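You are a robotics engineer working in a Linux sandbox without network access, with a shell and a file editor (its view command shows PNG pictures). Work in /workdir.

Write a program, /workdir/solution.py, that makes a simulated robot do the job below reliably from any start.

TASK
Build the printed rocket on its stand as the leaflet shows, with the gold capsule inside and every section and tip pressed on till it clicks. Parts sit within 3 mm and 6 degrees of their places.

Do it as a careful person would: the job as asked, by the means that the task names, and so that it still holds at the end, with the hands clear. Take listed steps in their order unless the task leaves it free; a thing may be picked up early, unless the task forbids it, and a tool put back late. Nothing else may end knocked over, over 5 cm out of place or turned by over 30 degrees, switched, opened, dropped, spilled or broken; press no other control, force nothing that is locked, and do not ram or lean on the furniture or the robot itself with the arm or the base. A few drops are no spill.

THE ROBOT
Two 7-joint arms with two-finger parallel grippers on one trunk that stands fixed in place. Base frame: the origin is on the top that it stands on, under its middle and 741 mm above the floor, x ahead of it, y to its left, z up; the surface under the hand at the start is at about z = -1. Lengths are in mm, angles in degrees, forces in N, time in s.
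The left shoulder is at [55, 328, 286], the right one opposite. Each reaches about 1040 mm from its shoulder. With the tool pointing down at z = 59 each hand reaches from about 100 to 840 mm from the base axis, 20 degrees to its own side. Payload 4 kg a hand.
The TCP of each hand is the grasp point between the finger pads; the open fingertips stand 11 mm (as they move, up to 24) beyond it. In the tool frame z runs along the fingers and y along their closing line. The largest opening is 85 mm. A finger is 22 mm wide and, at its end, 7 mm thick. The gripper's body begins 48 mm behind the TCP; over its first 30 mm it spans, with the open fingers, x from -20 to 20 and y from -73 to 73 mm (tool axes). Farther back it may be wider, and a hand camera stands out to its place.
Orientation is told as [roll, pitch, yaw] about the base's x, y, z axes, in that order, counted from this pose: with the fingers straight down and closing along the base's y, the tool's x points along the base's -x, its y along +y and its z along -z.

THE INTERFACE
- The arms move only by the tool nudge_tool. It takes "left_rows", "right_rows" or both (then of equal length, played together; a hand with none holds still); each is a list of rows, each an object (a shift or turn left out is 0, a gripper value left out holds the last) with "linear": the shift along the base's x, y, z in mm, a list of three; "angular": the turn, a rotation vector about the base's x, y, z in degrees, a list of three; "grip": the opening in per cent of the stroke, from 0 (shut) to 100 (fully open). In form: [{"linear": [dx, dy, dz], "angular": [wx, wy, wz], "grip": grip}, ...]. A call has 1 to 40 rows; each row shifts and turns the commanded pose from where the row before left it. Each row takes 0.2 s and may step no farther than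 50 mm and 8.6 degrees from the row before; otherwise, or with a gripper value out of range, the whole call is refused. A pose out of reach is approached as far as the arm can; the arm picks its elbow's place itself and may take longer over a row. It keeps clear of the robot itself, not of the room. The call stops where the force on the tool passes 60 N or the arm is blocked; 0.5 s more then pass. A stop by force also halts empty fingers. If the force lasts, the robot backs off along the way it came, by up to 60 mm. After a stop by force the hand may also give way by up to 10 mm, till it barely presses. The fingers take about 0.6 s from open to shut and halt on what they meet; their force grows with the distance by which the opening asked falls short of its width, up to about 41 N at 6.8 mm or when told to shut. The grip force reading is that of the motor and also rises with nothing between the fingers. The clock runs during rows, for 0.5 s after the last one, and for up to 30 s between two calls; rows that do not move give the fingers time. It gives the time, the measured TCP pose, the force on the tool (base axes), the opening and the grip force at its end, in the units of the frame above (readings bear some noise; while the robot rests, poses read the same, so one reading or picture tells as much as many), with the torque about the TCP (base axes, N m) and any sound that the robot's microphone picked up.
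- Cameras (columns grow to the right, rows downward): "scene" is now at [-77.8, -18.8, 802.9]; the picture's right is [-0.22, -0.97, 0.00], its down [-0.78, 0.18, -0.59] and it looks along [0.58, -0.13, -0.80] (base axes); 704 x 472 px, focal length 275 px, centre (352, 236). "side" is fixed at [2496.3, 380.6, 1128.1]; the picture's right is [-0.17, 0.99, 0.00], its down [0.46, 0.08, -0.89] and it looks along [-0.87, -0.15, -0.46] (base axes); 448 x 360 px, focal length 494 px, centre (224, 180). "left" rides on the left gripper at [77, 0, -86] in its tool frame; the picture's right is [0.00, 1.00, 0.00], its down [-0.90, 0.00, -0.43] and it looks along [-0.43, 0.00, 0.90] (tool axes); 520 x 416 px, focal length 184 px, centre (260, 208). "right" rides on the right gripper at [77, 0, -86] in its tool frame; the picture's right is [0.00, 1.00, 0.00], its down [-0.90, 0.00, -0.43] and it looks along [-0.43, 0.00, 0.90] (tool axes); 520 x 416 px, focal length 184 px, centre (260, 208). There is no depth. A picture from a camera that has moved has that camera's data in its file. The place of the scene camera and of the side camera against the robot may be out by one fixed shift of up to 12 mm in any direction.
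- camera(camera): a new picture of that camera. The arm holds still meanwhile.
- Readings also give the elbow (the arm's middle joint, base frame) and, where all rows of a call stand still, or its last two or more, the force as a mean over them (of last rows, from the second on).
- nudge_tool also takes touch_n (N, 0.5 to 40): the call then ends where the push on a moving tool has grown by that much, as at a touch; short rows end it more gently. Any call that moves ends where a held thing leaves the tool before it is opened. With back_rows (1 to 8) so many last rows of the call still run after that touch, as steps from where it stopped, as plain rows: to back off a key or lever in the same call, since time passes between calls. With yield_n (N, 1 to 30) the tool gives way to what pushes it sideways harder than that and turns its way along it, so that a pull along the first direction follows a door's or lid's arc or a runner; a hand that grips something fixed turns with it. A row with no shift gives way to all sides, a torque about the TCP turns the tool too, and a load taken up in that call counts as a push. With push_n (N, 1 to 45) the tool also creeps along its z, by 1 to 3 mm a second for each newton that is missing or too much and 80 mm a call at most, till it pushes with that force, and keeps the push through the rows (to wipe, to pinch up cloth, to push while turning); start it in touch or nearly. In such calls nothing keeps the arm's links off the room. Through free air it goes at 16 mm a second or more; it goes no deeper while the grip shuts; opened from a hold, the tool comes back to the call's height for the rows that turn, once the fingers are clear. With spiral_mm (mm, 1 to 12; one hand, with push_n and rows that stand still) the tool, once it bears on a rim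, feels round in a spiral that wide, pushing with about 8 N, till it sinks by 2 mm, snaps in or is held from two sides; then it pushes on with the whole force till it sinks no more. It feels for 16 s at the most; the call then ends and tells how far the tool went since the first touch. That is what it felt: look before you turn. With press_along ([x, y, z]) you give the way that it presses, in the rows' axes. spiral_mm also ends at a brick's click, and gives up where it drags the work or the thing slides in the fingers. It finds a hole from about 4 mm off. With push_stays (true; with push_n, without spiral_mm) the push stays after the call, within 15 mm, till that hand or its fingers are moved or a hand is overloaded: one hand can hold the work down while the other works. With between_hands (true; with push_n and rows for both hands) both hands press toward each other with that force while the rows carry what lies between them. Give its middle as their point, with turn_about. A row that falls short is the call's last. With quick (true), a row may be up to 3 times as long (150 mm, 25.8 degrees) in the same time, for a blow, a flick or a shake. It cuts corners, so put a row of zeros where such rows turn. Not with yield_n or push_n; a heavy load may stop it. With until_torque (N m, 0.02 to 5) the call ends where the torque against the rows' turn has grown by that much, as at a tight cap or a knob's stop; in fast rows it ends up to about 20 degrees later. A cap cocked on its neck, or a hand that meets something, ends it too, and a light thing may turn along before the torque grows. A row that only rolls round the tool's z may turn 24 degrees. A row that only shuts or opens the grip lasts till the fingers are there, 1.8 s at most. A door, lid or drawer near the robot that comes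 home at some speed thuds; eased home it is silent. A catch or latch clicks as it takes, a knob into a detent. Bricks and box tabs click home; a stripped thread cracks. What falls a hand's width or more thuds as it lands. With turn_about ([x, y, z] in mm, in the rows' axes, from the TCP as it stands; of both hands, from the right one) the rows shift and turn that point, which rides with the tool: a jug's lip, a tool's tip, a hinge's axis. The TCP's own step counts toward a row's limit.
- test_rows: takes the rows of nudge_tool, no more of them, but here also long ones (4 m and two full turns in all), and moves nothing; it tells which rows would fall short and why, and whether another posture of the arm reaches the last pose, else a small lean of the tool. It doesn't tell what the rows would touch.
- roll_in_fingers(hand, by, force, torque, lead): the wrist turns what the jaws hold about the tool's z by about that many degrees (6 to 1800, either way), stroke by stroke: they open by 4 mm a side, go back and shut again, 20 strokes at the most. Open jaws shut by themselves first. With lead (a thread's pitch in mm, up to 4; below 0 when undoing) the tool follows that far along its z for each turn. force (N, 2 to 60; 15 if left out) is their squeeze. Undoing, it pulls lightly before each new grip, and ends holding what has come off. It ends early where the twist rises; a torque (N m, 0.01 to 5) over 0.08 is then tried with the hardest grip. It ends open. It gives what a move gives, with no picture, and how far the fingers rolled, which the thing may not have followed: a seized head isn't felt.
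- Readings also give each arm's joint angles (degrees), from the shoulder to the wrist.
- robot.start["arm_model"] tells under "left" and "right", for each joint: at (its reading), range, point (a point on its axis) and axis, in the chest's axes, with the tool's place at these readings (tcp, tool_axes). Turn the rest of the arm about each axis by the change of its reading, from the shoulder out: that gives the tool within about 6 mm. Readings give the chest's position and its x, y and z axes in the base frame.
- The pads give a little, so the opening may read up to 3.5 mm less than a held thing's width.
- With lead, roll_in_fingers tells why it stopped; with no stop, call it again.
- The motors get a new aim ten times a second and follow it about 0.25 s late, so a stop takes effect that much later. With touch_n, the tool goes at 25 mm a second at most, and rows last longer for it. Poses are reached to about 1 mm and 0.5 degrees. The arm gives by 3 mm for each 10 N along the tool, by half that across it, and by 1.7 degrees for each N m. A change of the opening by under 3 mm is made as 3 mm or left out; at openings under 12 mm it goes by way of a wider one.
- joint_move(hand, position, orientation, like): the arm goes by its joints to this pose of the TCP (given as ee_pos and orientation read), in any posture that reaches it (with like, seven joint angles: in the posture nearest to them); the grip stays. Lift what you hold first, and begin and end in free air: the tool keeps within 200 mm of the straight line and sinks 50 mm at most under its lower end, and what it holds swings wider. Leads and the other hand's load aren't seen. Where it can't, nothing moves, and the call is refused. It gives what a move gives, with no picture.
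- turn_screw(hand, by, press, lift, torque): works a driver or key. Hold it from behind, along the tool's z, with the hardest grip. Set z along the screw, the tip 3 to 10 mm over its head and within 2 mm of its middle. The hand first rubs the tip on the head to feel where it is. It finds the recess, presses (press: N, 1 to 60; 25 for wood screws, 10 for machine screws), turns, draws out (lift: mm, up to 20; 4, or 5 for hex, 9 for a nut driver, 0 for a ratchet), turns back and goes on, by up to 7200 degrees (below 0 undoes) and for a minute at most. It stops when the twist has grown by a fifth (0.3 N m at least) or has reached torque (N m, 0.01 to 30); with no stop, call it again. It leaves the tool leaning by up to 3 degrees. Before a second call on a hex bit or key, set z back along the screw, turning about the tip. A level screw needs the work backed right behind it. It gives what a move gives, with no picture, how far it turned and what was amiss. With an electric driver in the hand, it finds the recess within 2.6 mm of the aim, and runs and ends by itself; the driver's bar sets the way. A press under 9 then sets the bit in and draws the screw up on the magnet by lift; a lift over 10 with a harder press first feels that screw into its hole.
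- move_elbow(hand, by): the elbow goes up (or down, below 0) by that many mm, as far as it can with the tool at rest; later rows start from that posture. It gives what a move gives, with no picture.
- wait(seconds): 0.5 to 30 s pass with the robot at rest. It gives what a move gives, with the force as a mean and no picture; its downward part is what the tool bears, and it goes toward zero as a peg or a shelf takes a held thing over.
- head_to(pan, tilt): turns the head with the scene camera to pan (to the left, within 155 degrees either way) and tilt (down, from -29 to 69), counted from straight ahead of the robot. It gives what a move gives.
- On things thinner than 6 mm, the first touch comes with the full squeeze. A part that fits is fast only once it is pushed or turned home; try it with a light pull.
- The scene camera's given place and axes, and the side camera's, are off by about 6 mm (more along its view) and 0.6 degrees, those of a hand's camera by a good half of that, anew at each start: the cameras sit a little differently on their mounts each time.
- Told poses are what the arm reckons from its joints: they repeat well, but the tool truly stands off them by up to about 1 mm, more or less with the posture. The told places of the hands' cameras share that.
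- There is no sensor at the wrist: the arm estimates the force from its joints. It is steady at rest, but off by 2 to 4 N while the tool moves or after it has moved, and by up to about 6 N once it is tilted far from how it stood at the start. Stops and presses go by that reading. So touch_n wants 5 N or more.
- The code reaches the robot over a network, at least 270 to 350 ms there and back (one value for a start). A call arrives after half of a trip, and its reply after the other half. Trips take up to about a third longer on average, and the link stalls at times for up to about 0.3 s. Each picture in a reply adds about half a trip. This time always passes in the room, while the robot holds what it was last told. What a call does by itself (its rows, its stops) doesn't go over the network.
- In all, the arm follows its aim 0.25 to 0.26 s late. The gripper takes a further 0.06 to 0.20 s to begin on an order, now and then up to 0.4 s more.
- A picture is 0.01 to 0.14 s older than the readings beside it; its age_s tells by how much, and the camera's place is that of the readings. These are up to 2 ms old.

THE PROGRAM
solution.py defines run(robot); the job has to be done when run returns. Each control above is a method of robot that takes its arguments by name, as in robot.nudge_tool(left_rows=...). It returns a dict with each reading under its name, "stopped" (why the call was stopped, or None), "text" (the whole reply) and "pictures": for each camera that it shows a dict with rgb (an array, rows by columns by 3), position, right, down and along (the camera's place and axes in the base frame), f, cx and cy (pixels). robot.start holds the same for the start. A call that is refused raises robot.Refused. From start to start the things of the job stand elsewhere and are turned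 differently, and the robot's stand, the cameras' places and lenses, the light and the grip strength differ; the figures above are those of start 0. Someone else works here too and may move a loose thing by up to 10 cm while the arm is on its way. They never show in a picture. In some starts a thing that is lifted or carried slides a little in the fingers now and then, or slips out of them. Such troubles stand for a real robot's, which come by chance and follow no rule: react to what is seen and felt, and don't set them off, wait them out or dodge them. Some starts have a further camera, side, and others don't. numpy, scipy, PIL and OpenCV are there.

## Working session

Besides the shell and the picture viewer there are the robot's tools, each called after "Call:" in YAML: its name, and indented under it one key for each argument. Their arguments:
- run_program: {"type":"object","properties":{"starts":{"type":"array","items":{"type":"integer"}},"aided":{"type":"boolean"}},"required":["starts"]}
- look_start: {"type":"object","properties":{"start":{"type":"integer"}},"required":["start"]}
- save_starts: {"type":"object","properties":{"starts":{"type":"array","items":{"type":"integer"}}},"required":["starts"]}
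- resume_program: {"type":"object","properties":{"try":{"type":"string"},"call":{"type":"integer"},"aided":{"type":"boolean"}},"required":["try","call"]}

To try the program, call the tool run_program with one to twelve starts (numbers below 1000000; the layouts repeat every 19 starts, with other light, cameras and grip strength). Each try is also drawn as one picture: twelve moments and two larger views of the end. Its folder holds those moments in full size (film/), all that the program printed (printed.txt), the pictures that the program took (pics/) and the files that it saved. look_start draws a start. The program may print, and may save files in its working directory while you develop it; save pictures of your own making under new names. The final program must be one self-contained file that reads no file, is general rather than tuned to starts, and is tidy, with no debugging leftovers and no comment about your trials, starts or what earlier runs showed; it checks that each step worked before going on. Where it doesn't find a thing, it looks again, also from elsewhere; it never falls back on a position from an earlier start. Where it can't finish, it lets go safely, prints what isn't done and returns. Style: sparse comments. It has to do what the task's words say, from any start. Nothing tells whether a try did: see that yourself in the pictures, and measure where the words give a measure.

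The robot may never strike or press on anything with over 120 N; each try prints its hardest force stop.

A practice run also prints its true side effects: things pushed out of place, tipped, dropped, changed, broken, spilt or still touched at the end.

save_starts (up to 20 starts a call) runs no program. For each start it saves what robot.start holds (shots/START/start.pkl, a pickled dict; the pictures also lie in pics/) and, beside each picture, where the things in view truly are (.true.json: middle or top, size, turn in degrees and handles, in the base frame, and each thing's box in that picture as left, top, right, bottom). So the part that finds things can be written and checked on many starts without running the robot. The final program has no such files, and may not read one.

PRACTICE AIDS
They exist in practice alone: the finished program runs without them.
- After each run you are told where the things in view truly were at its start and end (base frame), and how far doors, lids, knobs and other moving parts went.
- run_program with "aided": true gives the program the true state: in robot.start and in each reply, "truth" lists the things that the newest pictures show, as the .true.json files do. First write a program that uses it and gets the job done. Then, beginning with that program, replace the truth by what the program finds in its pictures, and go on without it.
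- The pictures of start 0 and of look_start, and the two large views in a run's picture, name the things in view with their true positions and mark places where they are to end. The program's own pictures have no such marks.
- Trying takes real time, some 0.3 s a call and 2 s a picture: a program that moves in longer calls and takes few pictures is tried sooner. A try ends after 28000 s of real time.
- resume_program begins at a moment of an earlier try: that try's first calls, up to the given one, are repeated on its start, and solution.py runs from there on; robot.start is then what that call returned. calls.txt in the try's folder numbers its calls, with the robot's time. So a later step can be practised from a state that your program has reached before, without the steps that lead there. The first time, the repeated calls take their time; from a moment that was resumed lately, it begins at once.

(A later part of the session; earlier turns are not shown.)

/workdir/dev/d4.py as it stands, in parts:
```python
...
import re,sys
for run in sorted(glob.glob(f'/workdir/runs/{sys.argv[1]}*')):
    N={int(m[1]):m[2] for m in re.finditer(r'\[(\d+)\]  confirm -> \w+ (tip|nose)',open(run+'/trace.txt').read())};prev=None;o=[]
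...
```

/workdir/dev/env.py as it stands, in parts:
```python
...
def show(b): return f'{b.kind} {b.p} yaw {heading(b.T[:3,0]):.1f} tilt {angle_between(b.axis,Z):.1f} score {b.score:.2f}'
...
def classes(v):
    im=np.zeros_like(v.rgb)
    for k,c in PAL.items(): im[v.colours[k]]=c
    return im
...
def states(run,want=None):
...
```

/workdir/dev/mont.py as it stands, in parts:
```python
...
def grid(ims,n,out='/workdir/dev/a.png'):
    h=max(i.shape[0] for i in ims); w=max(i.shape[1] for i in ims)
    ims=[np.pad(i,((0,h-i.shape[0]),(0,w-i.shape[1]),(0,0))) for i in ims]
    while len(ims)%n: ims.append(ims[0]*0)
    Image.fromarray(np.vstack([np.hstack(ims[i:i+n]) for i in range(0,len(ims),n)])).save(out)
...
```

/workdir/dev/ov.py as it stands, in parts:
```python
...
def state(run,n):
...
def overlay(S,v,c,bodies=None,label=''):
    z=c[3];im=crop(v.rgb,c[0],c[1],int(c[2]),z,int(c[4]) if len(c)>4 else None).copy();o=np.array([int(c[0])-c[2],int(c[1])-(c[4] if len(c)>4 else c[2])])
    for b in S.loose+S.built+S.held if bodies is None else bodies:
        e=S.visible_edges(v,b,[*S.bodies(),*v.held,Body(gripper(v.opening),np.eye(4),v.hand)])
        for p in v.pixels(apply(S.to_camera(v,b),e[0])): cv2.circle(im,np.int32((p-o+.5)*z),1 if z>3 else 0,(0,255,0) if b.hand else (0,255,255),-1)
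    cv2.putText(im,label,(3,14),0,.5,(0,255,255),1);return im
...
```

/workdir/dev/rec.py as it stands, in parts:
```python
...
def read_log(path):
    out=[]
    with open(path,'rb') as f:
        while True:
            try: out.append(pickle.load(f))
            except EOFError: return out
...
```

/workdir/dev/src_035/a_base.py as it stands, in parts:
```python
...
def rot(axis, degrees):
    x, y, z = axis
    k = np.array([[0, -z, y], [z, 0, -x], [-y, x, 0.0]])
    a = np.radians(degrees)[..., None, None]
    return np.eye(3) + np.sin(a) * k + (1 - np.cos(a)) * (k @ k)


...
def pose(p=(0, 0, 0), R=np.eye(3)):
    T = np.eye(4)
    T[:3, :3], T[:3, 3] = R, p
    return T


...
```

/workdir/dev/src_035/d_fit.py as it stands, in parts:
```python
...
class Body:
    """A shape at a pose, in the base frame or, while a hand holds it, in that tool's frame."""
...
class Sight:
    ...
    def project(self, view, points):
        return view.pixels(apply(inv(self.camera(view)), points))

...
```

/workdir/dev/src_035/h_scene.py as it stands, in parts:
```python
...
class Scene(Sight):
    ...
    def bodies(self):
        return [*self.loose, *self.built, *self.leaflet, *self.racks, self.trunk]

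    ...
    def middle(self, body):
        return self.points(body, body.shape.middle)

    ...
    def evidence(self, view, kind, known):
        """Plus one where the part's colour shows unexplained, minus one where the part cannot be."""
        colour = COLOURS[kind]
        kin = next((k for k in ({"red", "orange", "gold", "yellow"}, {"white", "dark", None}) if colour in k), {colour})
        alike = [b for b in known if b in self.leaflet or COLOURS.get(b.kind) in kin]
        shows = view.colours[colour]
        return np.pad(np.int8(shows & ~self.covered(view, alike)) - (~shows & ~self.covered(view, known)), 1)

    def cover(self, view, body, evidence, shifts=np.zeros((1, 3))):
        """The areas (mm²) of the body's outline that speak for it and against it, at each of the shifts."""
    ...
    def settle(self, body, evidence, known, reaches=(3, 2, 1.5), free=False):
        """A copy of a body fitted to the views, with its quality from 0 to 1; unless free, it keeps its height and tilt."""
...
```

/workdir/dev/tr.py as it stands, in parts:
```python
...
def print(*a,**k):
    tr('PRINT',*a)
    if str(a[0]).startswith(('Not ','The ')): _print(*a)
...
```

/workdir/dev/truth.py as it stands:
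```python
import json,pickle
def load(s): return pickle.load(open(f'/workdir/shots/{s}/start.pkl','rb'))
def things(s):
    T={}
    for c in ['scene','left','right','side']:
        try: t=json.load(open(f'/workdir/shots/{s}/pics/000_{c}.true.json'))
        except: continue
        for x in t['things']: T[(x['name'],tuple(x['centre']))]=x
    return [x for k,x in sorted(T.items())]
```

```bash
cd /workdir/dev; cat src/g_rig.py; cat tr.py mk.sh s2.sh env.py
```

```text
# ---------------------------------------------------------------- moving the robot

def tool_axes(yaw, lean=0.0):
    """Fingers down, closing level; a lean above zero points them toward the camera's side and raises it."""
    return rot(Z, yaw) @ rot(Y, lean) @ TOOL_DOWN


def spine(arm, q):
    """Points along the middle of the upper arm (7), the forearm (7) and the wrist and hand (6)."""
    p = arm.chain(q)[0]
    return np.concatenate([np.linspace(p[..., a, :], p[..., b, :], n, axis=-2)[..., skip:, :]
                           for a, b, n, skip in ((1, 3, 9, 2), (3, 5, 8, 1), (5, 7, 7, 1))], -2)


class Router:
    """Finds straight lines in joint space from start to goal along which clearance(postures) stays above zero."""

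    def __init__(self, arm, start, goal, clearance, random):
        self.arm, self.start, self.goal, self.clearance, self.random = arm, start, goal, clearance, random
        self.nodes, self.checked = [start, goal], {}
        self.least = np.minimum(clearance(np.array(self.nodes)) - 2, 0)

    def clear(self, q):
        nearness = np.clip(1 - norm(q[:, None] - self.nodes[:2]) / 90, 0, 1)
        return (self.clearance(q) >= (self.least * nearness).min(1)).all()

    @staticmethod
    def steps(a, b):
        return np.linspace(a, b, int(norm(a - b) / 3) + 2)

    def free(self, i, j):
        if (i, j) not in self.checked:
            q = self.steps(self.nodes[i], self.nodes[j])
            self.checked[i, j] = self.checked[j, i] = self.clear(q[::5]) and self.clear(q)
        return self.checked[i, j]

    def raised(self, spread):
        """Postures near the direct line with the tool lifted and drawn toward the middle of the table."""
        for t, rise, pull in itertools.product((0, 0.3, 0.5, 0.7, 1), (0, 40, 80, 150), (0, 0.25)):
            q = self.random.normal(self.start + t * (self.goal - self.start), spread)
            T = self.arm.tool(q)
            q = self.arm.solve(q, shifted(T, (1 + spread / 30) * (rise * Z + pull * (350 * X - T[:3, 3]) * (1, 1, 0))))
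            if q is not None and min(norm(self.nodes - q)) > 1 and self.clear(q[None]):
                yield q

    def grow(self, tree, toward):
        branch = tree[norm([b[-1] for b in tree] - toward).argmin()]
        q = self.steps(branch[-1], toward)
        for part in np.array_split(q[1:], len(q) // 8 + 1):
            if not self.clear(part):
                return False
            branch = [*branch, part[-1]]
            tree.append(branch)
        return True

    def explored(self):
        """Postures along a way on which two random trees, grown from its ends, have met."""
        trees = [[self.start]], [[self.goal]]
        for t, spread in self.random.uniform((0, 10), (1, 80), (1200, 2)):
            a, b = sorted(trees, key=len)
            count = len(a)
            self.grow(a, self.random.normal(self.start + t * (self.goal - self.start), spread))
            if len(a) > count and self.grow(b, a[-1][-1]):
                yield from a[-1][1:] + b[-1][1:-1]
                return

    def find(self):
        for more in ((), *map(self.raised, (0, 5, 10, 20)), self.explored(), self.explored()):
            self.nodes.extend(more)
            cost = norm(np.array(self.nodes)[:, None] - self.nodes) + 25
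            for _ in range(1500):
                for edge in (e for e in self.checked if not self.checked[e]):
                    cost[edge] = np.inf
                before = dijkstra(cost, indices=1, return_predecessors=True)[1]
                if before[0] < 0:
                    break
                path = [0]
                while path[-1] != 1:
                    path.append(before[path[-1]])
                if all(self.free(i, j) for i, j in zip(path, path[1:])):
                    return [self.nodes[i] for i in path[1:]]
        return None


class Rig:
    """The robot's controls, with collision-checked travel."""

    SPOKES = unit([(x, y, z) for x in (-1, 0, 1) for y in (-1, 0, 1) for z in (-1, 0) if x or y or z] + [Z])
    RADII = np.array([70] * 16 + [88, 88, 68, 40])

    def __init__(self, robot):
        self.robot, self.last = robot, robot.start
        chest = np.array(robot.start["chest position"])
        self.arms = {h: Arm(robot.start["arm_model"][h], chest) for h in HANDS}
        self.mounts = {}
        for h in HANDS:
            model = robot.start["arm_model"][h]
            tool = pose(model["tcp"] + chest, from_rotvec(to_rotvec(np.array(model["tool_axes"]).T)))
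            self.mounts[h] = inv(tool) @ self.camera_pose(robot.start["pictures"][h])
        self.random = np.random.default_rng(0)
        self.snapped, self.parked, self.holding = False, {}, None
        self.aims, self.dead_ends = {h: self.tool(h) for h in HANDS}, {h: [] for h in HANDS}

    @staticmethod
    def camera_pose(picture):
        return pose(picture["position"], from_rotvec(to_rotvec(np.array([picture[k] for k in ("right", "down", "along")]).T)))

    def joints(self, hand):
        return np.array(self.last[hand + "_joint angles"])

    def tool(self, hand):
        turn = Rotation.from_euler("xyz", self.last[hand + "_orientation"], degrees=True)
        return pose(self.last[hand + "_ee_pos"], turn.as_matrix() @ TOOL_DOWN)

    def opening(self, hand):
        return float(np.clip(self.last[hand + "_opening"], 0, 85))

    def force(self, hand):
        return np.array(self.last.get(hand + "_mean force", self.last[hand + "_contact_force"]))

    def view(self, hand, picture):
        return View(hand, picture, self.camera_pose(picture) @ inv(self.mounts[hand]), self.opening(hand))

    def look(self, hand):
        return self.view(hand, self.robot.camera(camera=hand)["pictures"][hand])

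    def note(self, hand, reply, aim):
        """Takes in a move's reply; gives why the move was cut short, or None."""
        self.last = reply
        stopped = reply["stopped"] or next((line for line in reply["text"].split("\n") if line.startswith("stopped")), None)
        self.aims[hand] = self.tool(hand) if stopped else aim
        self.snapped |= any(word in str(reply.get("heard", "")) for word in ("snap", "click"))
        if self.holding and self.opening(self.holding[0]) < 0.5 * self.holding[1]:
            self.holding = None
            raise Failed("it slipped out of the fingers")
        return stopped

    def line(self, hand, T, step=30.0, settle=0, ease=0, **options):
        """A straight move to the tool pose T; ease sets a slow start and settle adds rows of rest."""
        start = self.aims[hand]
        shift, turn = T[:3, 3] - start[:3, 3], to_rotvec(T[:3, :3] @ start[:3, :3].T)
        n = int(np.clip(np.ceil((1 + ease) * max(norm(shift) / step, norm(turn) / 7)), 1, 40 - settle))
        rows = [{"linear": (shift * k).tolist(), "angular": (turn * k).tolist()}
                for k in np.diff(np.linspace(0, 1, n + 1) ** (1 + ease))]
        return self.note(hand, self.robot.nudge_tool(**{hand + "_rows": rows + [{}] * settle}, **options), T)

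    def shift(self, hand, by, step=30.0, **options):
        return self.line(hand, shifted(self.aims[hand], by), step, **options)

    def grip(self, hand, opening):
        rows = [{"grip": min(100.0, opening / 0.85)}]
        self.note(hand, self.robot.nudge_tool(**{hand + "_rows": rows}), self.aims[hand])

    def give(self, hand):
        """The matrix that takes a force on the tool to the distance by which the arm yields."""
        points, axes, R = self.arms[hand].chain(self.joints(hand))
        levers = np.cross(axes, points[7] - points[:7])
        return R @ np.diag([0.15, 0.15, 0.3]) @ R.T + 5e-7 * levers.T @ levers

    def lower(self, hand, T, step=2.0, touch=6):
        """Goes gently down to the tool pose T, feeling twice at a touch; gives the height by which it falls short."""
        for _ in range(2):
            if not self.line(hand, T, step, settle=1, touch_n=touch):
                break
        return self.tool(hand)[2, 3] - T[2, 3]

    def push(self, hand, along, most, unloaded):
        """Pushes down on the upright through the tool pose along, harder and harder, till it clicks; gives how far it sank."""
        height = self.tool(hand)[2, 3]
        for force in [*np.linspace(0, most, int(most / 5) + 2)[1:], most]:
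            now, aim = self.tool(hand), self.aims[hand]
            shift = 0.55 * (along - now)[:3, 3] * (1, 1, 0) - self.give(hand) @ (force * Z + unloaded - self.force(hand))
            if self.snapped or self.line(hand, pose(aim[:3, 3] + shift, (along @ inv(now) @ aim)[:3, :3]), 3, settle=3):
                break
        self.line(hand, shifted(along, (self.tool(hand) - along)[2, 3] * Z), 6, settle=1)
        return height - self.tool(hand)[2, 3]

    def unload(self, hand):
        if norm((self.tool(hand) - self.aims[hand])[:3, 3]) > 1.3:
            self.line(hand, self.tool(hand), 6, settle=1)

    def other_spine(self, hand, parked):
        other = HANDS[hand == "right"]
        return spine(self.arms[other], self.parked[other] if parked and other in self.parked else self.joints(other))

    def arm_clearance(self, hand, q, space, parked=True):
        """Room left (mm) between the arm in postures q and the table's things, the walls and the robot itself."""
        arm = self.arms[hand]
        line = spine(arm, q)
        skin = (line[:, :17, None] + 52 * self.SPOKES).reshape(len(q), -1, 3)
        own = np.concatenate([line[:, :5], np.broadcast_to(np.linspace(arm.shoulder * (1, 1, 0), arm.shoulder, 5), (len(q), 5, 3))], 1)
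        return np.min([space.above(skin, 3) - 8, space.within(skin),
                       ((norm(line[:, :, None] - self.other_spine(hand, parked)) - self.RADII).min(2) - self.RADII).min(1),
                       (norm(line[:, 15:, None] - own[:, None]).min(2) - self.RADII[15:]).min(1) - 48], 0)

    def posture(self, hand, T, space, lift=0.0, leeway=0):
        """The cost of the best way to hold the tool at T and to raise it by lift, and that raised posture."""
        arm, top = self.arms[hand], shifted(T, lift * Z)
        q, raised = arm.postures(T), arm.postures(top)
        if not len(q) or not len(raised):
            return np.inf, None
        margin = np.minimum(arm.margin(q), arm.margin(raised))
        now = self.joints(hand)
        keep = (margin > 5 - 2 * leeway) & (abs(q - raised).max(1) < 75)
        keep &= (q[:, 1] * now[1] > 0) & ((now[1] > 0) | (q[:, 2] * now[2] >= 0))
        for end in self.dead_ends[hand]:
            keep &= abs(raised - end).max(1) > 30
        if not keep.any():
            return np.inf, None
        q, margin = q[keep], margin[keep]
        room = np.minimum(self.arm_clearance(hand, q, space), self.arm_clearance(hand, raised[keep], space))
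        cost = (np.maximum(0, 25 - margin) + 0.1 * abs(np.tile(arm.SWIVELS, 4))[keep] + 0.06 * abs(q[:, 4])
                + 0.6 * np.maximum(0, 18 - abs(q[:, 5])) + 0.25 * np.maximum(0, 25 - room) + 1e3 * (room < -5 - 10 * leeway)
                + 0.04 * abs(q - now).max(1) + 0.04 * abs(q - now)[:, 2])
        for i in np.argsort(cost)[:3]:
            low = arm.solve(q[i], T) if cost[i] < 1e3 else None
            high = None if low is None else arm.solve(low, top)
            if high is not None:
                both = np.array([low, high])
                if arm.margin(both).min() > 6 - 2 * leeway and self.arm_clearance(hand, both, space).min() > -10 * leeway:
                    return cost[i], high
        return np.inf, None

    def clearance(self, hand, q, space, load):
        points, _, R = self.arms[hand].chain(q)
        skin = points[:, 7:] + load @ np.swapaxes(R, 1, 2)
        return np.min([self.arm_clearance(hand, q, space, False), space.headroom(skin), space.within(skin[:, ::3]),
                       10 * (self.arms[hand].margin(q) - 3)], 0)

    def swing(self, hand, q):
        """One straight line in joint space, in pieces short enough for the robot to keep to it."""
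        start, T = self.joints(hand), self.arms[hand].tool(q)
        track = self.arms[hand].chain(np.linspace(start, q, 12))[0][:, 7]
        size, sink = abs(q - start).max(), track[[0, -1], 2].min() - track[:, 2].min()
        if size < 95 and sink < 30 and norm(track - np.linspace(track[0], track[-1], 12)).max() < 130:
            angles = Rotation.from_matrix(T[:3, :3] @ TOOL_DOWN.T).as_euler("xyz", degrees=True)
            try:
                stopped = self.note(hand, self.robot.joint_move(hand=hand, position=T[:3, 3].tolist(),
                                                                orientation=angles.tolist(), like=q.tolist()), T)
            except self.robot.Refused:
                stopped = self.line(hand, T) if size < 10 else False
            if stopped:
                raise Failed(stopped)
            if stopped is None:
                return
        self.swing(hand, (start + q) / 2)
        self.swing(hand, q)

    def travel(self, hand, goal, space, held=()):
        load = np.vstack([*hand_points(round(self.opening(hand))), *held])
        clearance = functools.partial(self.clearance, hand, space=space, load=load)
        route = Router(self.arms[hand], self.joints(hand), goal, clearance, self.random).find()
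        if not route:
            self.dead_ends[hand].append(goal)
            raise Failed(f"no free way for the {hand} arm")
        for q in route:
            self.swing(hand, q)

    def duck(self, hand):
        """Draws a high elbow straight in toward the middle, from under whatever juts out of a wall."""
        arm, q, highest = self.arms[hand], self.joints(hand), Space.CEILING - 55
        T, elbow = arm.tool(q), arm.chain(q)[0][3]
        if elbow[2] > highest + 3:
            options = np.vstack([arm.postures(shifted(T, d)) for d in lattice(range(-40, 81, 20), range(-60, 61, 20), [0])])
            e = arm.chain(options)[0][:, 3]
            bad = (e[:, 2] > highest) | (abs(e[:, 1]) > abs(elbow[1])) | (options[:, 1] * q[1] < 0) | (arm.margin(options) < 5)
            cost = abs(e[:, 0] - elbow[0]) + 0.5 * abs(options - q).max(1) + 1e3 * bad
            if cost.min() < 100:
                self.swing(hand, options[cost.argmin()])

# ---- dev tracing
import traceback
_TF=[None,None]
def tr(*a):
    R=_TF[1];s=f'[{R.n if R else 0}] '+' '.join(str(x) for x in a)
    if _TF[0]: _TF[0].write(s+'\n');_TF[0].flush()
def _wrap(cls,name,before=None,after=None):
    f=getattr(cls,name)
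    def g(s,*a,**k):
        t=time.process_time()
        if before: tr(name,before(s,*a,**k))
        r=f(s,*a,**k)
        if after: tr(' '+name,'->',after(s,r,*a,**k),*(['cpu %.0f'%(time.process_time()-t)] if time.process_time()-t>3 else []))
        return r
    setattr(cls,name,g)
def _b(b): return f'{b.kind} {b.p} yaw {heading(b.T[:3,0]):.1f} tilt {angle_between(b.axis,Z):.1f} q{b.quality:.2f}'
def _st(s,h): return f"at {s.tool(h)[:3,3]} F {s.force(h)} op {s.opening(h):.1f} t {s.last['clock']:.0f} {s.last.get('heard') or ''} {str(s.last['stopped'] or '')[:50]}"
_PEND=[]
def _dump():
    while _PEND:
        n,J,v=_PEND.pop();S=J.scene
        t=_TF[1].truth;t=t['things'] if isinstance(t,dict) else t
        for b in S.held if t else ():
            m=apply(v.tool,S.middle(b))+v.drift;x=min(t,key=lambda x:norm(m-x['centre']));a=angle_between(v.tool[:3,:3]@b.axis,Z)
            if 1.5<norm(m-x['centre'])<25 or abs(a-x['tilt'])>1.6: tr('TRUTH held err',m-x['centre'],'tilt %.0f/%d'%(a,x['tilt']),x['name'])
        with open('states.pkl','ab') as f: pickle.dump((n,dict(S.mounts),S.scale,S.floor,{g:[(b.kind,b.T,b.hand) for b in getattr(S,g)] for g in('loose','held','built')},[b.T for b in S.leaflet],[b.T for b in S.racks],v.hand,v.tool,v.drift,v.opening),f)
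def install():
    _wrap(Job,'add',lambda s,k:'=========== '+k)
    _wrap(Job,'survey',None,lambda s,r:'\n   '.join([f'scale {s.scene.scale:.3f} floor {s.scene.floor:.1f}']+[_b(b) for b in s.scene.built+s.scene.loose]))
    _wrap(Job,'pick',lambda s,b,p,sp:f'{_b(b)} {p.hand} cost {p.cost:.0f} lean {angle_between(p.source[:3,2],-Z):.0f}/{angle_between(p.target[:3,2],-Z):.0f} w {p.width:.1f}',lambda s,r,*a:f'{r} '+_st(s.rig,s.hand))
    _wrap(Job,'check_held',None,lambda s,r,v:f'{r} {s.scene.held[0].p} ax {s.scene.held[0].axis*57.3} score {s.scene.held[0].score:.2f}/{s.firm:.2f}')
    _wrap(Job,'sight_rocket',None,lambda s,r,v,*a:f'{s.match:.2f} drift {v.drift} stand {s.scene.built[0].p[:2]} {heading(s.scene.built[0].T[:3,0]):.1f} own {(r.p-a[0].p)[:2]} {to_rotvec(r.T[:3,:3]@a[0].T[:3,:3].T)[2]:.1f}')
    _wrap(Job,'verify',None,lambda s,r,b,*a:'%s %.2f'%s.fitted)
    for n in ('press','stage','recover','search','set_down','calibrate','drag','find_rocket'): _wrap(Job,n,lambda s,*a,**k:'')
    _wrap(Scene,'confirm',None,lambda s,r,b,*a:f'{r} '+_b(b))
    _wrap(Rig,'lower',None,lambda s,r,h,T,*a,**k:f'short {r:.1f} off {(s.tool(h)-T)[:2,3]} '+_st(s,h))
    _wrap(Rig,'push',None,lambda s,r,h,T,f,*a,**k:f'{f} sunk {r:.1f} off {(s.tool(h)-T)[:2,3]} '+_st(s,h))
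    _wrap(Job,'inspect',None,lambda s,r,k,*a:f'{r} '+' | '.join(_b(b) for b in s.scene.loose if b.kind==k))
    Job.reviewed=lambda s,*a:tr('  REVIEW',*a)
    look=Job.look
    def l2(s):
        _dump();v=look(s);_PEND.append((_TF[1].n,s,v));return v
    Job.look=l2
    note=Rig.note
    def n2(s,h,reply,aim):
        _dump()
        if reply.get('heard'): tr('HEARD',reply['heard'],reply[h+'_contact_force'])
        return note(s,h,reply,aim)
    Rig.note=n2
_print=print
def print(*a,**k):
    tr('PRINT',*a)
    if str(a[0]).startswith(('Not ','The ')): _print(*a)
_run=run
_done=[]
def run(robot,**k):
    if not _done: install();_done.append(1)
    _TF[0]=open('trace.txt','w');_TF[1]=R=Rec(robot,**k)
    try: _run(R)
    except EndOfLog as e: tr('END',e)
    except BaseException:
        tr(traceback.format_exc());_print(traceback.format_exc().split('\n')[-2])
    _dump();tr('cpu %.0f'%time.process_time())
#!/bin/bash
cd /workdir/dev; cat src/*.py rec.py "$@" > ../solution.py; python3 -c "exec(open('../solution.py').read())"
#!/bin/bash
/workdir/dev/sm.sh $1 | sed -E 's/<[0-9]+ T \[[ -]*[012]\.[0-9 ]+[ -]*[012]\.[0-9 ]+[ -]*[012]\.[0-9 ]*\] tilt [^>]*> //g; s/p20\/[-0-9.]+ press \*[0-9]+ p44\/[0-9.]+ //g; s/\*[0-9]+ p20\/[0-9.]+ //g' | python3 -c "import sys,re;print(re.sub(r'\|\d+:(tai|fin|col|boo|tan|ban|cab|cap) [LR]\d+/\d+ (?=\|)','',sys.stdin.read()))"
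import glob
for _f in sorted(glob.glob('/workdir/dev/src/*.py'))+['/workdir/dev/rec.py']: exec(compile(open(_f).read(),_f,'exec'))
from mont import grid,crop
from truth import load,things
NAME={'rocket stand':'stand','tail section':'tail','booster tip':'tip','tank section':'tank','cabin section':'cabin','nose cone':'nose'}
def true_bodies(n,flip=180):
    T=things(n%19);st=[t for t in T if t['name']=='rocket stand'][0];s=st['size'][0]/124;z0=st['foot_top_z'][0];B=[]
    for t in T:
        k=NAME.get(t['name'],t['name']);R=rot(Z,t['yaw']+(flip if t['tilt']>45 else 0))@rot(Y,t['tilt'])
        B.append(Body(k,pose(np.array(t['centre'])-R@SHAPES[k].middle*s,R)))
    return B,s,z0
def show(b): return f'{b.kind} {b.p} yaw {heading(b.T[:3,0]):.1f} tilt {angle_between(b.axis,Z):.1f} score {b.score:.2f}'
class Stub:
    def __init__(s,start): s.start=start
def log_views(path):
    L=read_log(path);rig=Rig(Stub(_unpack(L[0][2])));V=[rig.view(h,rig.last['pictures'][h]) for h in HANDS]
    for e in L[1:]:
        if isinstance(e[2],str): continue
        if e[0]=='camera': V.append(rig.view(e[1]['camera'],_unpack(e[2])['pictures'][e[1]['camera']]));V[-1].n=e[3]
        else: rig.last=e[2]
    return rig,V
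PAL={'wood':(190,170,140),'white':(255,255,255),'dark':(60,60,90),'red':(255,0,0),'gold':(150,110,0),'orange':(255,120,0),'yellow':(255,255,0),'green':(0,200,0),'blue':(0,0,255)}
def classes(v):
    im=np.zeros_like(v.rgb)
    for k,c in PAL.items(): im[v.colours[k]]=c
    return im
def patch(S,v,centre,bodies=(),r=24,z=5,others=None,img=None):
    uv=S.project(v,centre)
    if (uv<0).any() or (uv>v.size).any(): return None
    im=crop(v.rgb if img is None else img,uv[0],uv[1],r,z).copy();o=np.array([int(uv[0])-r,int(uv[1])-r])
    for b in bodies:
        e=S.visible_edges(v,b,[*(S.bodies() if others is None else others),*v.held,Body(gripper(v.opening),np.eye(4),v.hand)])
        for p in v.pixels(apply(S.to_camera(v,b),e[0])): cv2.circle(im,np.int32((p-o+.5)*z),1 if z>4 else 0,(0,255,255),-1)
    return im
def compare(S,found,B,s):
    out=[]
    for b in found:
        t=min((t for t in B if t.kind==b.kind),key=lambda t:norm(apply(t.T,t.shape.middle*s)-S.middle(b)));d=norm(apply(t.T,t.shape.middle*s)-S.middle(b))
        a=abs(angle_between(b.axis,Z)-angle_between(t.axis,Z));per={'stand':180,'tail':90,'fin':360}.get(b.kind)
        if per: a=max(a,abs(wrap(heading(b.T[:3,0])-heading(t.T[:3,0]),per)))
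        b.bad=d>4 or a>8;t.hit=getattr(t,'hit',0) or d<15
        out.append('%s %.2f'%(b.kind[:3],b.quality)+(' !!%.0fmm/%.0f'%(d,a) if b.bad else ''))
    return ' '.join(out)+' MISSING '*any(not getattr(t,'hit',0) for t in B)+' '.join(t.kind for t in B if not getattr(t,'hit',0))
def states(run,want=None):
    run=glob.glob(f'/workdir/runs/{run}*')[0];ST={e[0]:e for e in read_log(run+'/states.pkl')}
    with open(run+'/log.pkl','rb') as f:
        e0=pickle.load(f);rig=Rig(Stub(_unpack(e0[2])));S0=Scene({},[a.shoulder for a in rig.arms.values()])
        while True:
            try: e=pickle.load(f)
            except EOFError: return
            if e[3] not in ST or (want and not want(ST[e[3]])): continue
            n,mounts,scale,floor,G,leaf,racks,hand,tool,drift,op=ST[e[3]]
            S=__import__('copy').copy(S0);S.mounts,S.scale,S.floor=mounts,scale,floor
            for g in G: setattr(S,g,[Body(*b) for b in G[g]])
            S.leaflet=[Body(LEAFLET,T) for T in leaf];S.racks=[Body(RACK,T) for T in racks]
            v=View(hand,_unpack(e[2])['pictures'][hand],tool,op);v.drift=drift;v.held=S.held;v.truth=e[2].get('truth');yield n,S,v
```

```bash
cd /workdir/dev; cat d3.py; cat tg.sh; ./tg.sh 035_start38 120 160 170; cat t3.py
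```

```text
# d3.py RUN:n[:kind] ... [- r zoom] : crops round the nearest part of that kind (or the fingers)
__name__='x';exec(open('ov.py').read())
ims=[];a=sys.argv[1:];r,z=40,3
if '-' in a: i=a.index('-');r,z=[float(x) for x in a[i+1:]];a=a[:i]
for s in a:
    run,n,*k=s.split(':');N=[e[0] for e in read_log(glob.glob(f'/workdir/runs/{run}')[0]+'/states.pkl')];n=min(N,key=lambda m:abs(m-int(n)))
    S,v=state(run,n);c=np.array([260,230]);P=[S.project(v,S.middle(b)) for b in S.loose+S.built if k and b.kind==k[0]]
    c=[*min(P or [c],key=lambda p:norm(p-c)).round(),r,z]
    ims+=[overlay(S,v,c,[],str(n)),overlay(S,v,c)]
grid(ims[::2]+ims[1::2],len(a))
#!/bin/bash
# tg.sh RUN a b : trace lines
awk -v a=$2 -v b=$3 -F'[][]' '$1=="" && $2>=a && $2<=b' /workdir/runs/$1/trace.txt | sed -E 's/stopped in row/row/; s/ +/ /g' | cut -c1-${4:-150}
[121] check_held -> False [21.5 0.2 45.5] ax [ 7.3 0. -56.8] score 0.51/0.51
[122] pick -> True at [251.9 -3.7 130.2] F [2.4 0.4 0.9] op 4.3 t 268 
[124] check_held -> False [21.5 0.2 45.5] ax [ 7.4 0. -56.8] score 0.67/0.67
[124] sight_rocket -> 0.69 drift [-0. -0. -0.1] stand [694.8 84.1] 9.9 own [-0. 0.2] -0.0
[126] check_held -> False [21.5 0.3 45.5] ax [ 7.4 -0. -56.8] score 0.67/0.67
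[126] sight_rocket -> 0.66 drift [-0. -0.1 -0.2] stand [694.9 84.5] 9.9 own [0. 0.2] -0.0
[128] lower -> short -0.5 off [ 0.3 -0.6] at [688.3 125.4 114.8] F [0.3 1.4 1. ] op 4.3 t 280 
[129] lower -> short 2.9 off [ 0.4 -0.7] at [688.4 125.3 72.2] F [0.7 0.9 3.8] op 4.3 t 285 
[133] sight_rocket -> 0.66 drift [-0.1 -0. -0.2] stand [695.2 84.7] 9.4 own [0.1 0. ] 0.1
[133] verify -> [0.1 0. 0. ] 0.59
[133] add =========== fin
[133] stage 
[133] pick fin [237.3 39.5 3.5] yaw -16.2 tilt 0.0 q0.59 right cost 36 lean 0/0 w 4.3
[141] confirm -> True fin [237.7 40.1 3.5] yaw -15.7 tilt 0.0 q0.73
[143] confirm -> True fin [237.7 39.8 3.5] yaw -15.7 tilt 0.0 q0.76
[144] lower -> short -0.8 off [0.2 0.6] at [261.9 33.6 44. ] F [ 1.8 -2. -0.9] op 20.0 t 328 
[146] check_held -> False [-25. -0.3 40.8] ax [ -0.1 -0.2 -57.3] score 0.73/0.73
[147] pick -> True at [261.5 33.1 128.1] F [ 0.7 -1.3 -0.3] op 4.3 t 332 
[147] set_down 
[149] check_held -> False [-24.9 -0.3 40.8] ax [ -0.1 -0.1 -57.3] score 0.71/0.71
[152] lower -> short 3.3 off [-0. 0.] at [ 489.5 -239.9 40.1] F [ 1. -1.3 0.5] op 4.3 t 342 row 3 (right hand): the force on the to
[154] add =========== fin
[154] pick fin [ 490. -214.9 -1. ] yaw -90.0 tilt 0.0 q0.00 left cost 87 lean 15/15 w 4.3
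exec(open('env.py').read());exec(open('fake.py').read());exec(open('dbg.py').read())
import sys
LEAF={0:(478,178,92),1:(543,154,87),2:(622,152,91),3:(430,141,90),4:(530,275,88),5:(405,111,95),6:(576,166,100),7:(465,206,94),8:(523,198,103),9:(527,215,106),10:(426,113,87),11:(587,116,84),12:(507,144,95),13:(662,125,91),14:(540,88,90),15:(538,22,-5),16:(531,-125,7),17:(580,197,94),18:(491,119,90)}
def dry(n,seed=0,verbose=False):
    B,s,z0=true_bodies(n);R=Fake(n);R.state['stopped']=None;J=Job(R);S=J.scene;rng=np.random.default_rng(n+100*seed);t0=time.time()
    def fl(v): S.leaflet=[Body(LEAFLET,pose((*LEAF[n][:2],z0),rot(Z,LEAF[n][2])))]
    def fs(v): S.scale,S.floor=s,z0;S.built=[b for b in B if b.kind=='stand'];S.built[0].T[2,3]=z0
    def fm(v,l=0):
        for b in B:
            if b.kind!='stand' and b.kind in S.missing():
                Rr=rot(Z,rng.uniform(0,360))@RESTS[b.kind][0] if b.kind in('tip','nose') else b.T[:3,:3]
                b=S.resting(b.kind,Rr,S.middle(b),RACK_HEIGHT*(b.kind=='fin'));b.sure=True;S.loose.append(b);S.racks+=S.rack(b)
    S.find_leaflet,S.find_stand,S.find_missing=fl,fs,fm;S.refresh=lambda v:0;S.confirm=lambda *a:True
    def fit(pairs,*a,**k):
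        for v,b in pairs: b.score=.8;b.seen=100
    S.fit=fit;out=[];pk=J.pick
    def pick(body,plan,space):
        out.append('%s%s%.0f/%.0f(%.0f)'%(body.kind[:3],'L' if plan.hand=='left' else ':',angle_between(plan.source[:3,2],-Z),angle_between(plan.target[:3,2],-Z),plan.cost));R.width=plan.width;out[-1]=out[-1].replace('(',str(inv(plan.grasp)[::2,3].round())*bool(body.kind=='tip' and plan.cost>100)+'(');return pk(body,plan,space)
    J.pick=pick;pr=J.press
    def press(b,*a): R.width=0;pr(b,*a);out.append('p%s%.0f'%(J.hand[0],angle_between(J.rig.tool(J.hand)[:3,2],-Z)))
    def push(*a,**k): J.rig.snapped=a[2]>40;return 2
    J.rig.push=push
    def pr2(b,*a):
        if b.kind in('tip','nose'): press(b,*a)
        J.rig.snapped=True
    J.press=pr2
    def insp(kind,spot,body=None): body.sure=True;body.T=S.resting(kind,np.eye(3),spot).T;return True
    J.inspect=insp;J.verify=lambda b:1.0
    J.rig.lower=(lambda f:lambda h,T,*a:(f(h,T,*a),1.5)[1])(J.rig.lower)
    try: J.build()
    except Failed as e: out.append('FAILED '+str(e))
    print(n,' '.join(o for o in out if verbose or o[0]=='F' or 'L' in o or (o[-1]==')' and float(o[o.index('(')+1:-1])>{'tip':100,'nos':130}.get(o[:3],70))),len([o for o in out if o[-1]==')']),'clock %.0f cpu %.0f'%(R.state['clock'],time.time()-t0),flush=True);return J,R
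if __name__=='__main__':
    for n in map(int,sys.argv[2:]): dry(n,int(sys.argv[1]))
```

```bash
cd /workdir/dev; ./tg.sh 035_start38 154 200 170; cat ov.py; cat mont.py; cat fake.py
```

```text
[154] add =========== fin
[154] pick fin [ 490. -214.9 -1. ] yaw -90.0 tilt 0.0 q0.00 left cost 87 lean 15/15 w 4.3
[162] confirm -> False fin [ 490. -214.9 -1. ] yaw -90.0 tilt 0.0 q0.00
[162] pick -> False at [ 490.1 -241.7 130.3] F [ 0.9 1.3 -0.1] op 20.0 t 368 
[162] add =========== fin
[162] search 
[173] inspect -> True fin [ 489.8 -214.2 -0.9] yaw -89.9 tilt 0.0 q0.43 cpu 3
[173] pick fin [ 489.8 -214.2 -0.9] yaw -89.9 tilt 0.0 q0.43 left cost 66 lean 15/15 w 4.3
[176] confirm -> False fin [ 489.8 -214.2 -0.9] yaw -89.9 tilt 0.0 q0.43
[176] pick -> False at [ 490.1 -240.4 130.8] F [ 1.1 2.2 -0.7] op 20.3 t 409 
[176] add =========== fin
[176] search 
[187] inspect -> True fin [ 489.9 -214.2 -1.2] yaw -90.1 tilt 0.0 q0.47 cpu 3
[187] pick fin [ 489.9 -214.2 -1.2] yaw -90.1 tilt 0.0 q0.47 left cost 66 lean 15/15 w 4.3
[190] confirm -> False fin [ 489.9 -214.2 -1.2] yaw -90.1 tilt 0.0 q0.47
[190] pick -> False at [ 489.6 -240.8 130.7] F [0.3 0. 0.6] op 20.0 t 450 
[190] add =========== fin
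[190] search 
# ov.py RUN n1 n2 ... [- u v r zoom] : overlays
exec(open('/workdir/dev/env.py').read())
import sys
def state(run,n):
    run=glob.glob(f'/workdir/runs/{run}*')[0]
    st=[e for e in read_log(run+'/states.pkl') if e[0]==n][-1]
    with open(run+'/log.pkl','rb') as f:
        e0=e=pickle.load(f)
        while e[3]!=n: e=pickle.load(f)
    _,mounts,scale,floor,G,leaf,racks,hand,tool,drift,op=st
    rig=Rig(Stub(_unpack(e0[2])));S=Scene(mounts,[a.shoulder for a in rig.arms.values()]);S.scale,S.floor=scale,floor
    for g in G: setattr(S,g,[Body(*b) for b in G[g]])
    S.leaflet=[Body(LEAFLET,T) for T in leaf];S.racks=[Body(RACK,T) for T in racks]
    v=View(hand,_unpack(e[2])['pictures'][hand],tool,op);v.drift=drift;v.held=S.held
    return S,v
def overlay(S,v,c,bodies=None,label=''):
    z=c[3];im=crop(v.rgb,c[0],c[1],int(c[2]),z,int(c[4]) if len(c)>4 else None).copy();o=np.array([int(c[0])-c[2],int(c[1])-(c[4] if len(c)>4 else c[2])])
    for b in S.loose+S.built+S.held if bodies is None else bodies:
        e=S.visible_edges(v,b,[*S.bodies(),*v.held,Body(gripper(v.opening),np.eye(4),v.hand)])
        for p in v.pixels(apply(S.to_camera(v,b),e[0])): cv2.circle(im,np.int32((p-o+.5)*z),1 if z>3 else 0,(0,255,0) if b.hand else (0,255,255),-1)
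    cv2.putText(im,label,(3,14),0,.5,(0,255,255),1);return im
if __name__=='__main__':
    a=sys.argv[2:];c=[260,208,260,1.2,208]
    if '-' in a: i=a.index('-');c=[float(x) for x in a[i+1:]];a=a[:i]
    ims=[overlay(*state(sys.argv[1],int(n)),c,label=n) for n in a];grid(ims,max(1,min(len(ims),1300//ims[0].shape[1])))
import pickle,numpy as np,cv2
from PIL import Image
def L(p): return pickle.load(open(p,'rb'))[0]
def grid(ims,n,out='/workdir/dev/a.png'):
    h=max(i.shape[0] for i in ims); w=max(i.shape[1] for i in ims)
    ims=[np.pad(i,((0,h-i.shape[0]),(0,w-i.shape[1]),(0,0))) for i in ims]
    while len(ims)%n: ims.append(ims[0]*0)
    Image.fromarray(np.vstack([np.hstack(ims[i:i+n]) for i in range(0,len(ims),n)])).save(out)
def crop(im,u,v,r,s=2,ry=None):
    ry=ry or r
    u=int(u);v=int(v); P=max(r,ry)+400
    p=np.pad(im,((P,P),(P,P),(0,0)))
    return cv2.resize(p[v+P-ry:v+P+ry,u+P-r:u+P+r],None,fx=s,fy=s,interpolation=cv2.INTER_CUBIC)
def proj(c,P):
    d=np.asarray(P,float)-c['position']; z=d@c['along']
    return np.stack([c['cx']+c['f']*(d@c['right'])/z,c['cy']+c['f']*(d@c['down'])/z],-1)
# kinematic stand-in for the robot, for planning checks
from truth import load,things
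class Fake:
    class Refused(Exception): pass
    def __init__(s,n):
        s.start=load(n);s.state={k:v for k,v in s.start.items() if k not in('pictures','arm_model')};s.trace=[]
        s.arms={h:Arm(s.start['arm_model'][h],np.array(s.start['chest position'])) for h in HANDS}
    def set(s,h,q):
        T=s.arms[h].tool(q);s.state={**s.state,h+'_joint angles':q.tolist(),h+'_ee_pos':T[:3,3].tolist(),h+'_orientation':Rotation.from_matrix(T[:3,:3]@TOOL_DOWN.T).as_euler('xyz',degrees=True).tolist(),'text':''};return s.state
    def joint_move(s,hand,position,orientation,like):
        q0=np.array(s.state[hand+'_joint angles']);s.trace.append((hand,q0,np.array(like)));s.state['clock']+=1.2+abs(q0-like).max()/20;return s.set(hand,np.array(like))
    def nudge_tool(s,left_rows=None,right_rows=None,**k):
        h='left' if left_rows else 'right';q=np.array(s.state[h+'_joint angles']);T=s.arms[h].tool(q)
        for r in left_rows or right_rows:
            T=pose(T[:3,3]+r.get('linear',0),from_rotvec(r.get('angular',(0,0,0)))@T[:3,:3]);p=s.arms[h].solve(q,T);q=q if p is None else p
            if 'grip' in r: s.state[h+'_opening']=max(r['grip']*.85,getattr(s,'width',0))
            s.state['clock']+=.2
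        s.state['clock']+=.8
        return s.set(h,q)
    def camera(s,camera): return {'pictures':s.start['pictures']}
```

```bash
cd /workdir/dev; cat > d5.py <<'EOF'
# d5.py RUN x y z n1 n2 ... [- r zoom]: crops round a world point
__name__='x';exec(open('ov.py').read())
ims=[];a=sys.argv[5:];r,z=45,3;P=np.array([float(x) for x in sys.argv[2:5]])
if '-' in a: i=a.index('-');r,z=[float(x) for x in a[i+1:]];a=a[:i]
N=[e[0] for e in read_log(glob.glob(f'/workdir/runs/{sys.argv[1]}')[0]+'/states.pkl')];want={min(N,key=lambda m:abs(m-int(n))) for n in a}
for n,S,v in states(sys.argv[1],lambda e:e[0] in want):
    c=[*np.clip(S.project(v,P),0,v.size).round(),r,z];ims+=[overlay(S,v,c,[],str(n)),overlay(S,v,c)]
grid(ims[::2]+ims[1::2],len(ims)//2)
EOF
python3 d5.py 035_start38 490 -238 20 162 168 171 173
```

```text
(no output)
```

View /workdir/dev/a.png

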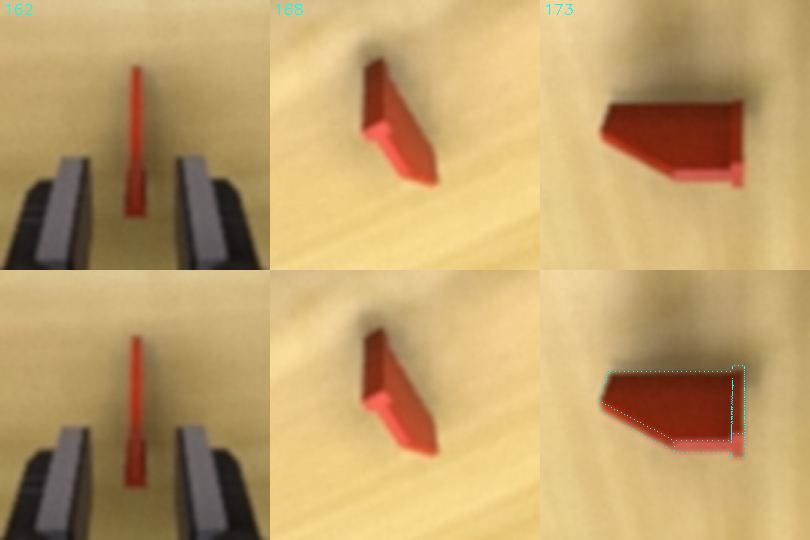

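```bash
cd /workdir/dev; cat > x1.py <<'EOF'
__name__='x';exec(open('ov.py').read())
S,v=state('035_start38',162)
print(S.scale,S.floor,{h:m[:3,3] for h,m in S.mounts.items()})
b=Body('fin',pose((490,-214.9,-1),rot(Z,-90)))
known=S.bodies();ev={v:S.evidence(v,'fin',known)}
for r in ((3,2,1.5,1.5),(7,4,2,1.5,1.5)):
    f=S.settle(b,ev,known,r);print(show(f),f.quality,f.seen,S.cover(v,f,ev[v]).T)
c=[*S.project(v,S.middle(b)).round(),35,5]
v2=__import__('copy').copy(v);v2.rgb=classes(v)
grid([overlay(S,v,c,[b]),overlay(S,v,c,[f]),overlay(S,v2,c,[f])],3)
EOF
python3 x1.py
```

```text
1.0779002487271199 -0.9548200537493172 {'right': array([ 79.4,  -1.1, -92.2]), 'left': array([ 77.7,   0.9, -87.8]), 'scene': array([0., 0., 0.])}
fin [ 490.  -214.2   -1. ] yaw -90.3 tilt 0.0 score 0.57 0.259837979645347 215.000000001 [[174.3 280.6]]
fin [ 490.  -214.2   -1. ] yaw -90.3 tilt 0.0 score 0.57 0.2600681286523525 215.000000001 [[174.3 280.6]]
```

View /workdir/dev/a.png

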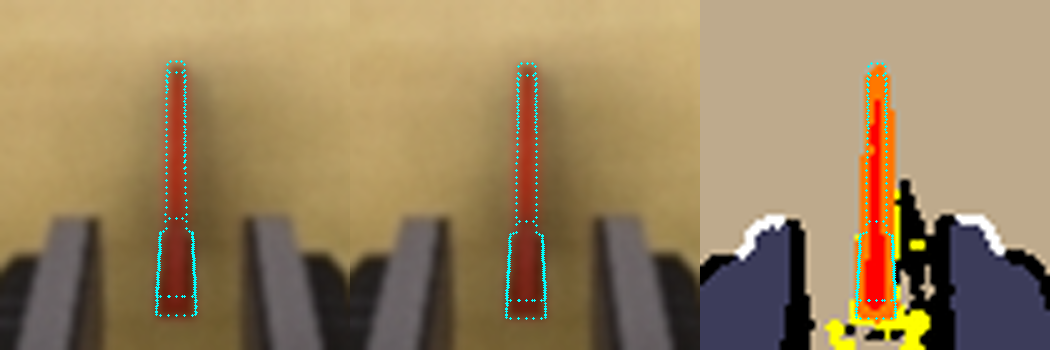

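```bash
cd /workdir/dev; ls; ls ../runs | tr '\n' ' '; du -sh ../runs; df -h /workdir | tail -1; grep -A18 "survey ->" ../runs/035_start42/trace.txt | grep -E "survey|fin"; ./tg.sh 035_start42 55 92 140 | grep -v sight_rocket
```

```text
a.png
an1.py
an2.py
col.pkl
d1.py
d2.py
d3.py
d4.py
d5.py
dbg.py
e1.py
e2.py
e3.py
e4.py
e5.py
e6.py
e7.py
e8.py
ed.py
env.py
fails_033_start12.pkl
fails_033_start9.pkl
fake.py
geo.py
hard.pkl
hv.pkl
hv.py
hv2.py
k0.py
kin0.py
lg.py
lib0.py
lint.py
log.pkl
m0.png
m1.png
m15.py
m2.png
mk.sh
mont.py
montage.py
o1.txt
o2.txt
ov.py
p1.py
pr.sh
pv.py
rb.pkl
rb0.py
rb1.py
rb2.py
rb3.py
rec.py
rp.py
s2.sh
sm.sh
src
src_021
src_022
src_032
src_035
t.py
t2.py
t3.py
t4.py
tg.sh
tips.py
tips2.py
tmp
tr.py
truth.py
two.sh
vz.py
x0.py
x1.py
x2.py
x3.py
x4.py
xp.py
xr.py
002_start15 003_start15 004_start15 005_start15 006_start15 007_start15 008_start15 010_start0 010_start1 010_start2 010_start3 010_start4 010_start5 010_start6 010_start7 010_start8 010_start9 011_start0 012_start0 013_start0 014_start0 015_start0 016_start0 017_start0 017_start1 017_start3 018_start0 019_start0 020_start1 021_start0 021_start1 021_start3 021_start5 022_start0 022_start2 022_start4 022_start6 023_start0 024_start0 025_start0 026_start0 027_start0 028_start0 029_start0 030_start0 031_start0 032_start0 032_start4 032_start6 032_start7 033_start10 033_start11 033_start12 033_start13 033_start8 033_start9 034_start14 034_start15 034_start16 034_start17 034_start18 034_start9 035_start20 035_start21 035_start22 035_start24 035_start38 035_start42 2.9G	../runs
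/dev/vda        252G  4.7G   77G   6% /
[27]  survey -> scale 1.050 floor -1.1
   fin [ 277.1 -135.    -1.3] yaw 13.7 tilt 0.0 q0.59
   fin [271.3 -97.8   3.3] yaw 11.8 tilt 0.0 q0.67
   fin [263.1 -62.4   3.4] yaw 14.2 tilt 0.0 q0.61
   fin [254.6 -25.4   3.4] yaw 13.7 tilt 0.0 q0.61
[55] confirm -> True fin [ 277. -136.1 -1.2] yaw 12.5 tilt 0.0 q0.73
[57] confirm -> True fin [ 274.7 -136.5 -1.2] yaw 12.9 tilt 0.0 q0.71
[59] lower -> short 0.6 off [ 0.1 -0.2] at [ 303.2 -130.2 42.4] F [ 0.5 -0.2 1.6] op 19.5 t 142 
[61] check_held -> False [-16.9 -0. 49.7] ax [-14.9 -0.1 -55.3] score 0.79/0.79
[62] TRUTH held err [-5.9 -1. -3.9] tilt 0/0 fin
[62] pick -> True at [ 303.1 -130.6 131.5] F [-0.4 0.3 -0.1] op 3.9 t 146 
[65] check_held -> False [-16.9 -0. 49.7] ax [-14.9 -0.1 -55.3] score 0.76/0.76
[66] TRUTH held err [-0.6 6.4 -4.2] tilt 0/0 fin
[67] check_held -> False [-16.9 -0.1 49.8] ax [-14.8 0. -55.3] score 0.86/0.86
[68] TRUTH held err [-0.1 5.5 -4.5] tilt 0/0 fin
[69] lower -> short -0.0 off [0.3 0.3] at [614.9 106.6 114.1] F [-0.9 0.6 1.7] op 3.9 t 160 
[71] lower -> short 44.7 off [0.7 0.6] at [615.3 106.9 114.1] F [0.2 0.4 1.2] op 3.9 t 163 row 4 (right hand): the force on the to
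[76] push -> 12 sunk 0.1 off [-1. -0.4] at [614.3 106.5 114. ] F [-0.3 0.8 1.4] op 3.9 t 171 
[79] PRINT fin: the fin is not on its seat
[79] recover 
[80] add =========== fin
[80] search 
[91] inspect -> True fin [271.3 -97.8 3.3] yaw 11.8 tilt 0.0 q0.67 | fin [263.1 -62.4 3.4] yaw 14.2 tilt 0.0 q0.61 | fin [254.6 -25.4 3.4] y
[91] stage 
[91] drag 
[91] PRINT fin: the fin is out of reach
[91] recover 
[92] add =========== fin
[92] stage 
[92] drag 
[92] PRINT fin: the fin is out of reach
[92] recover 
```

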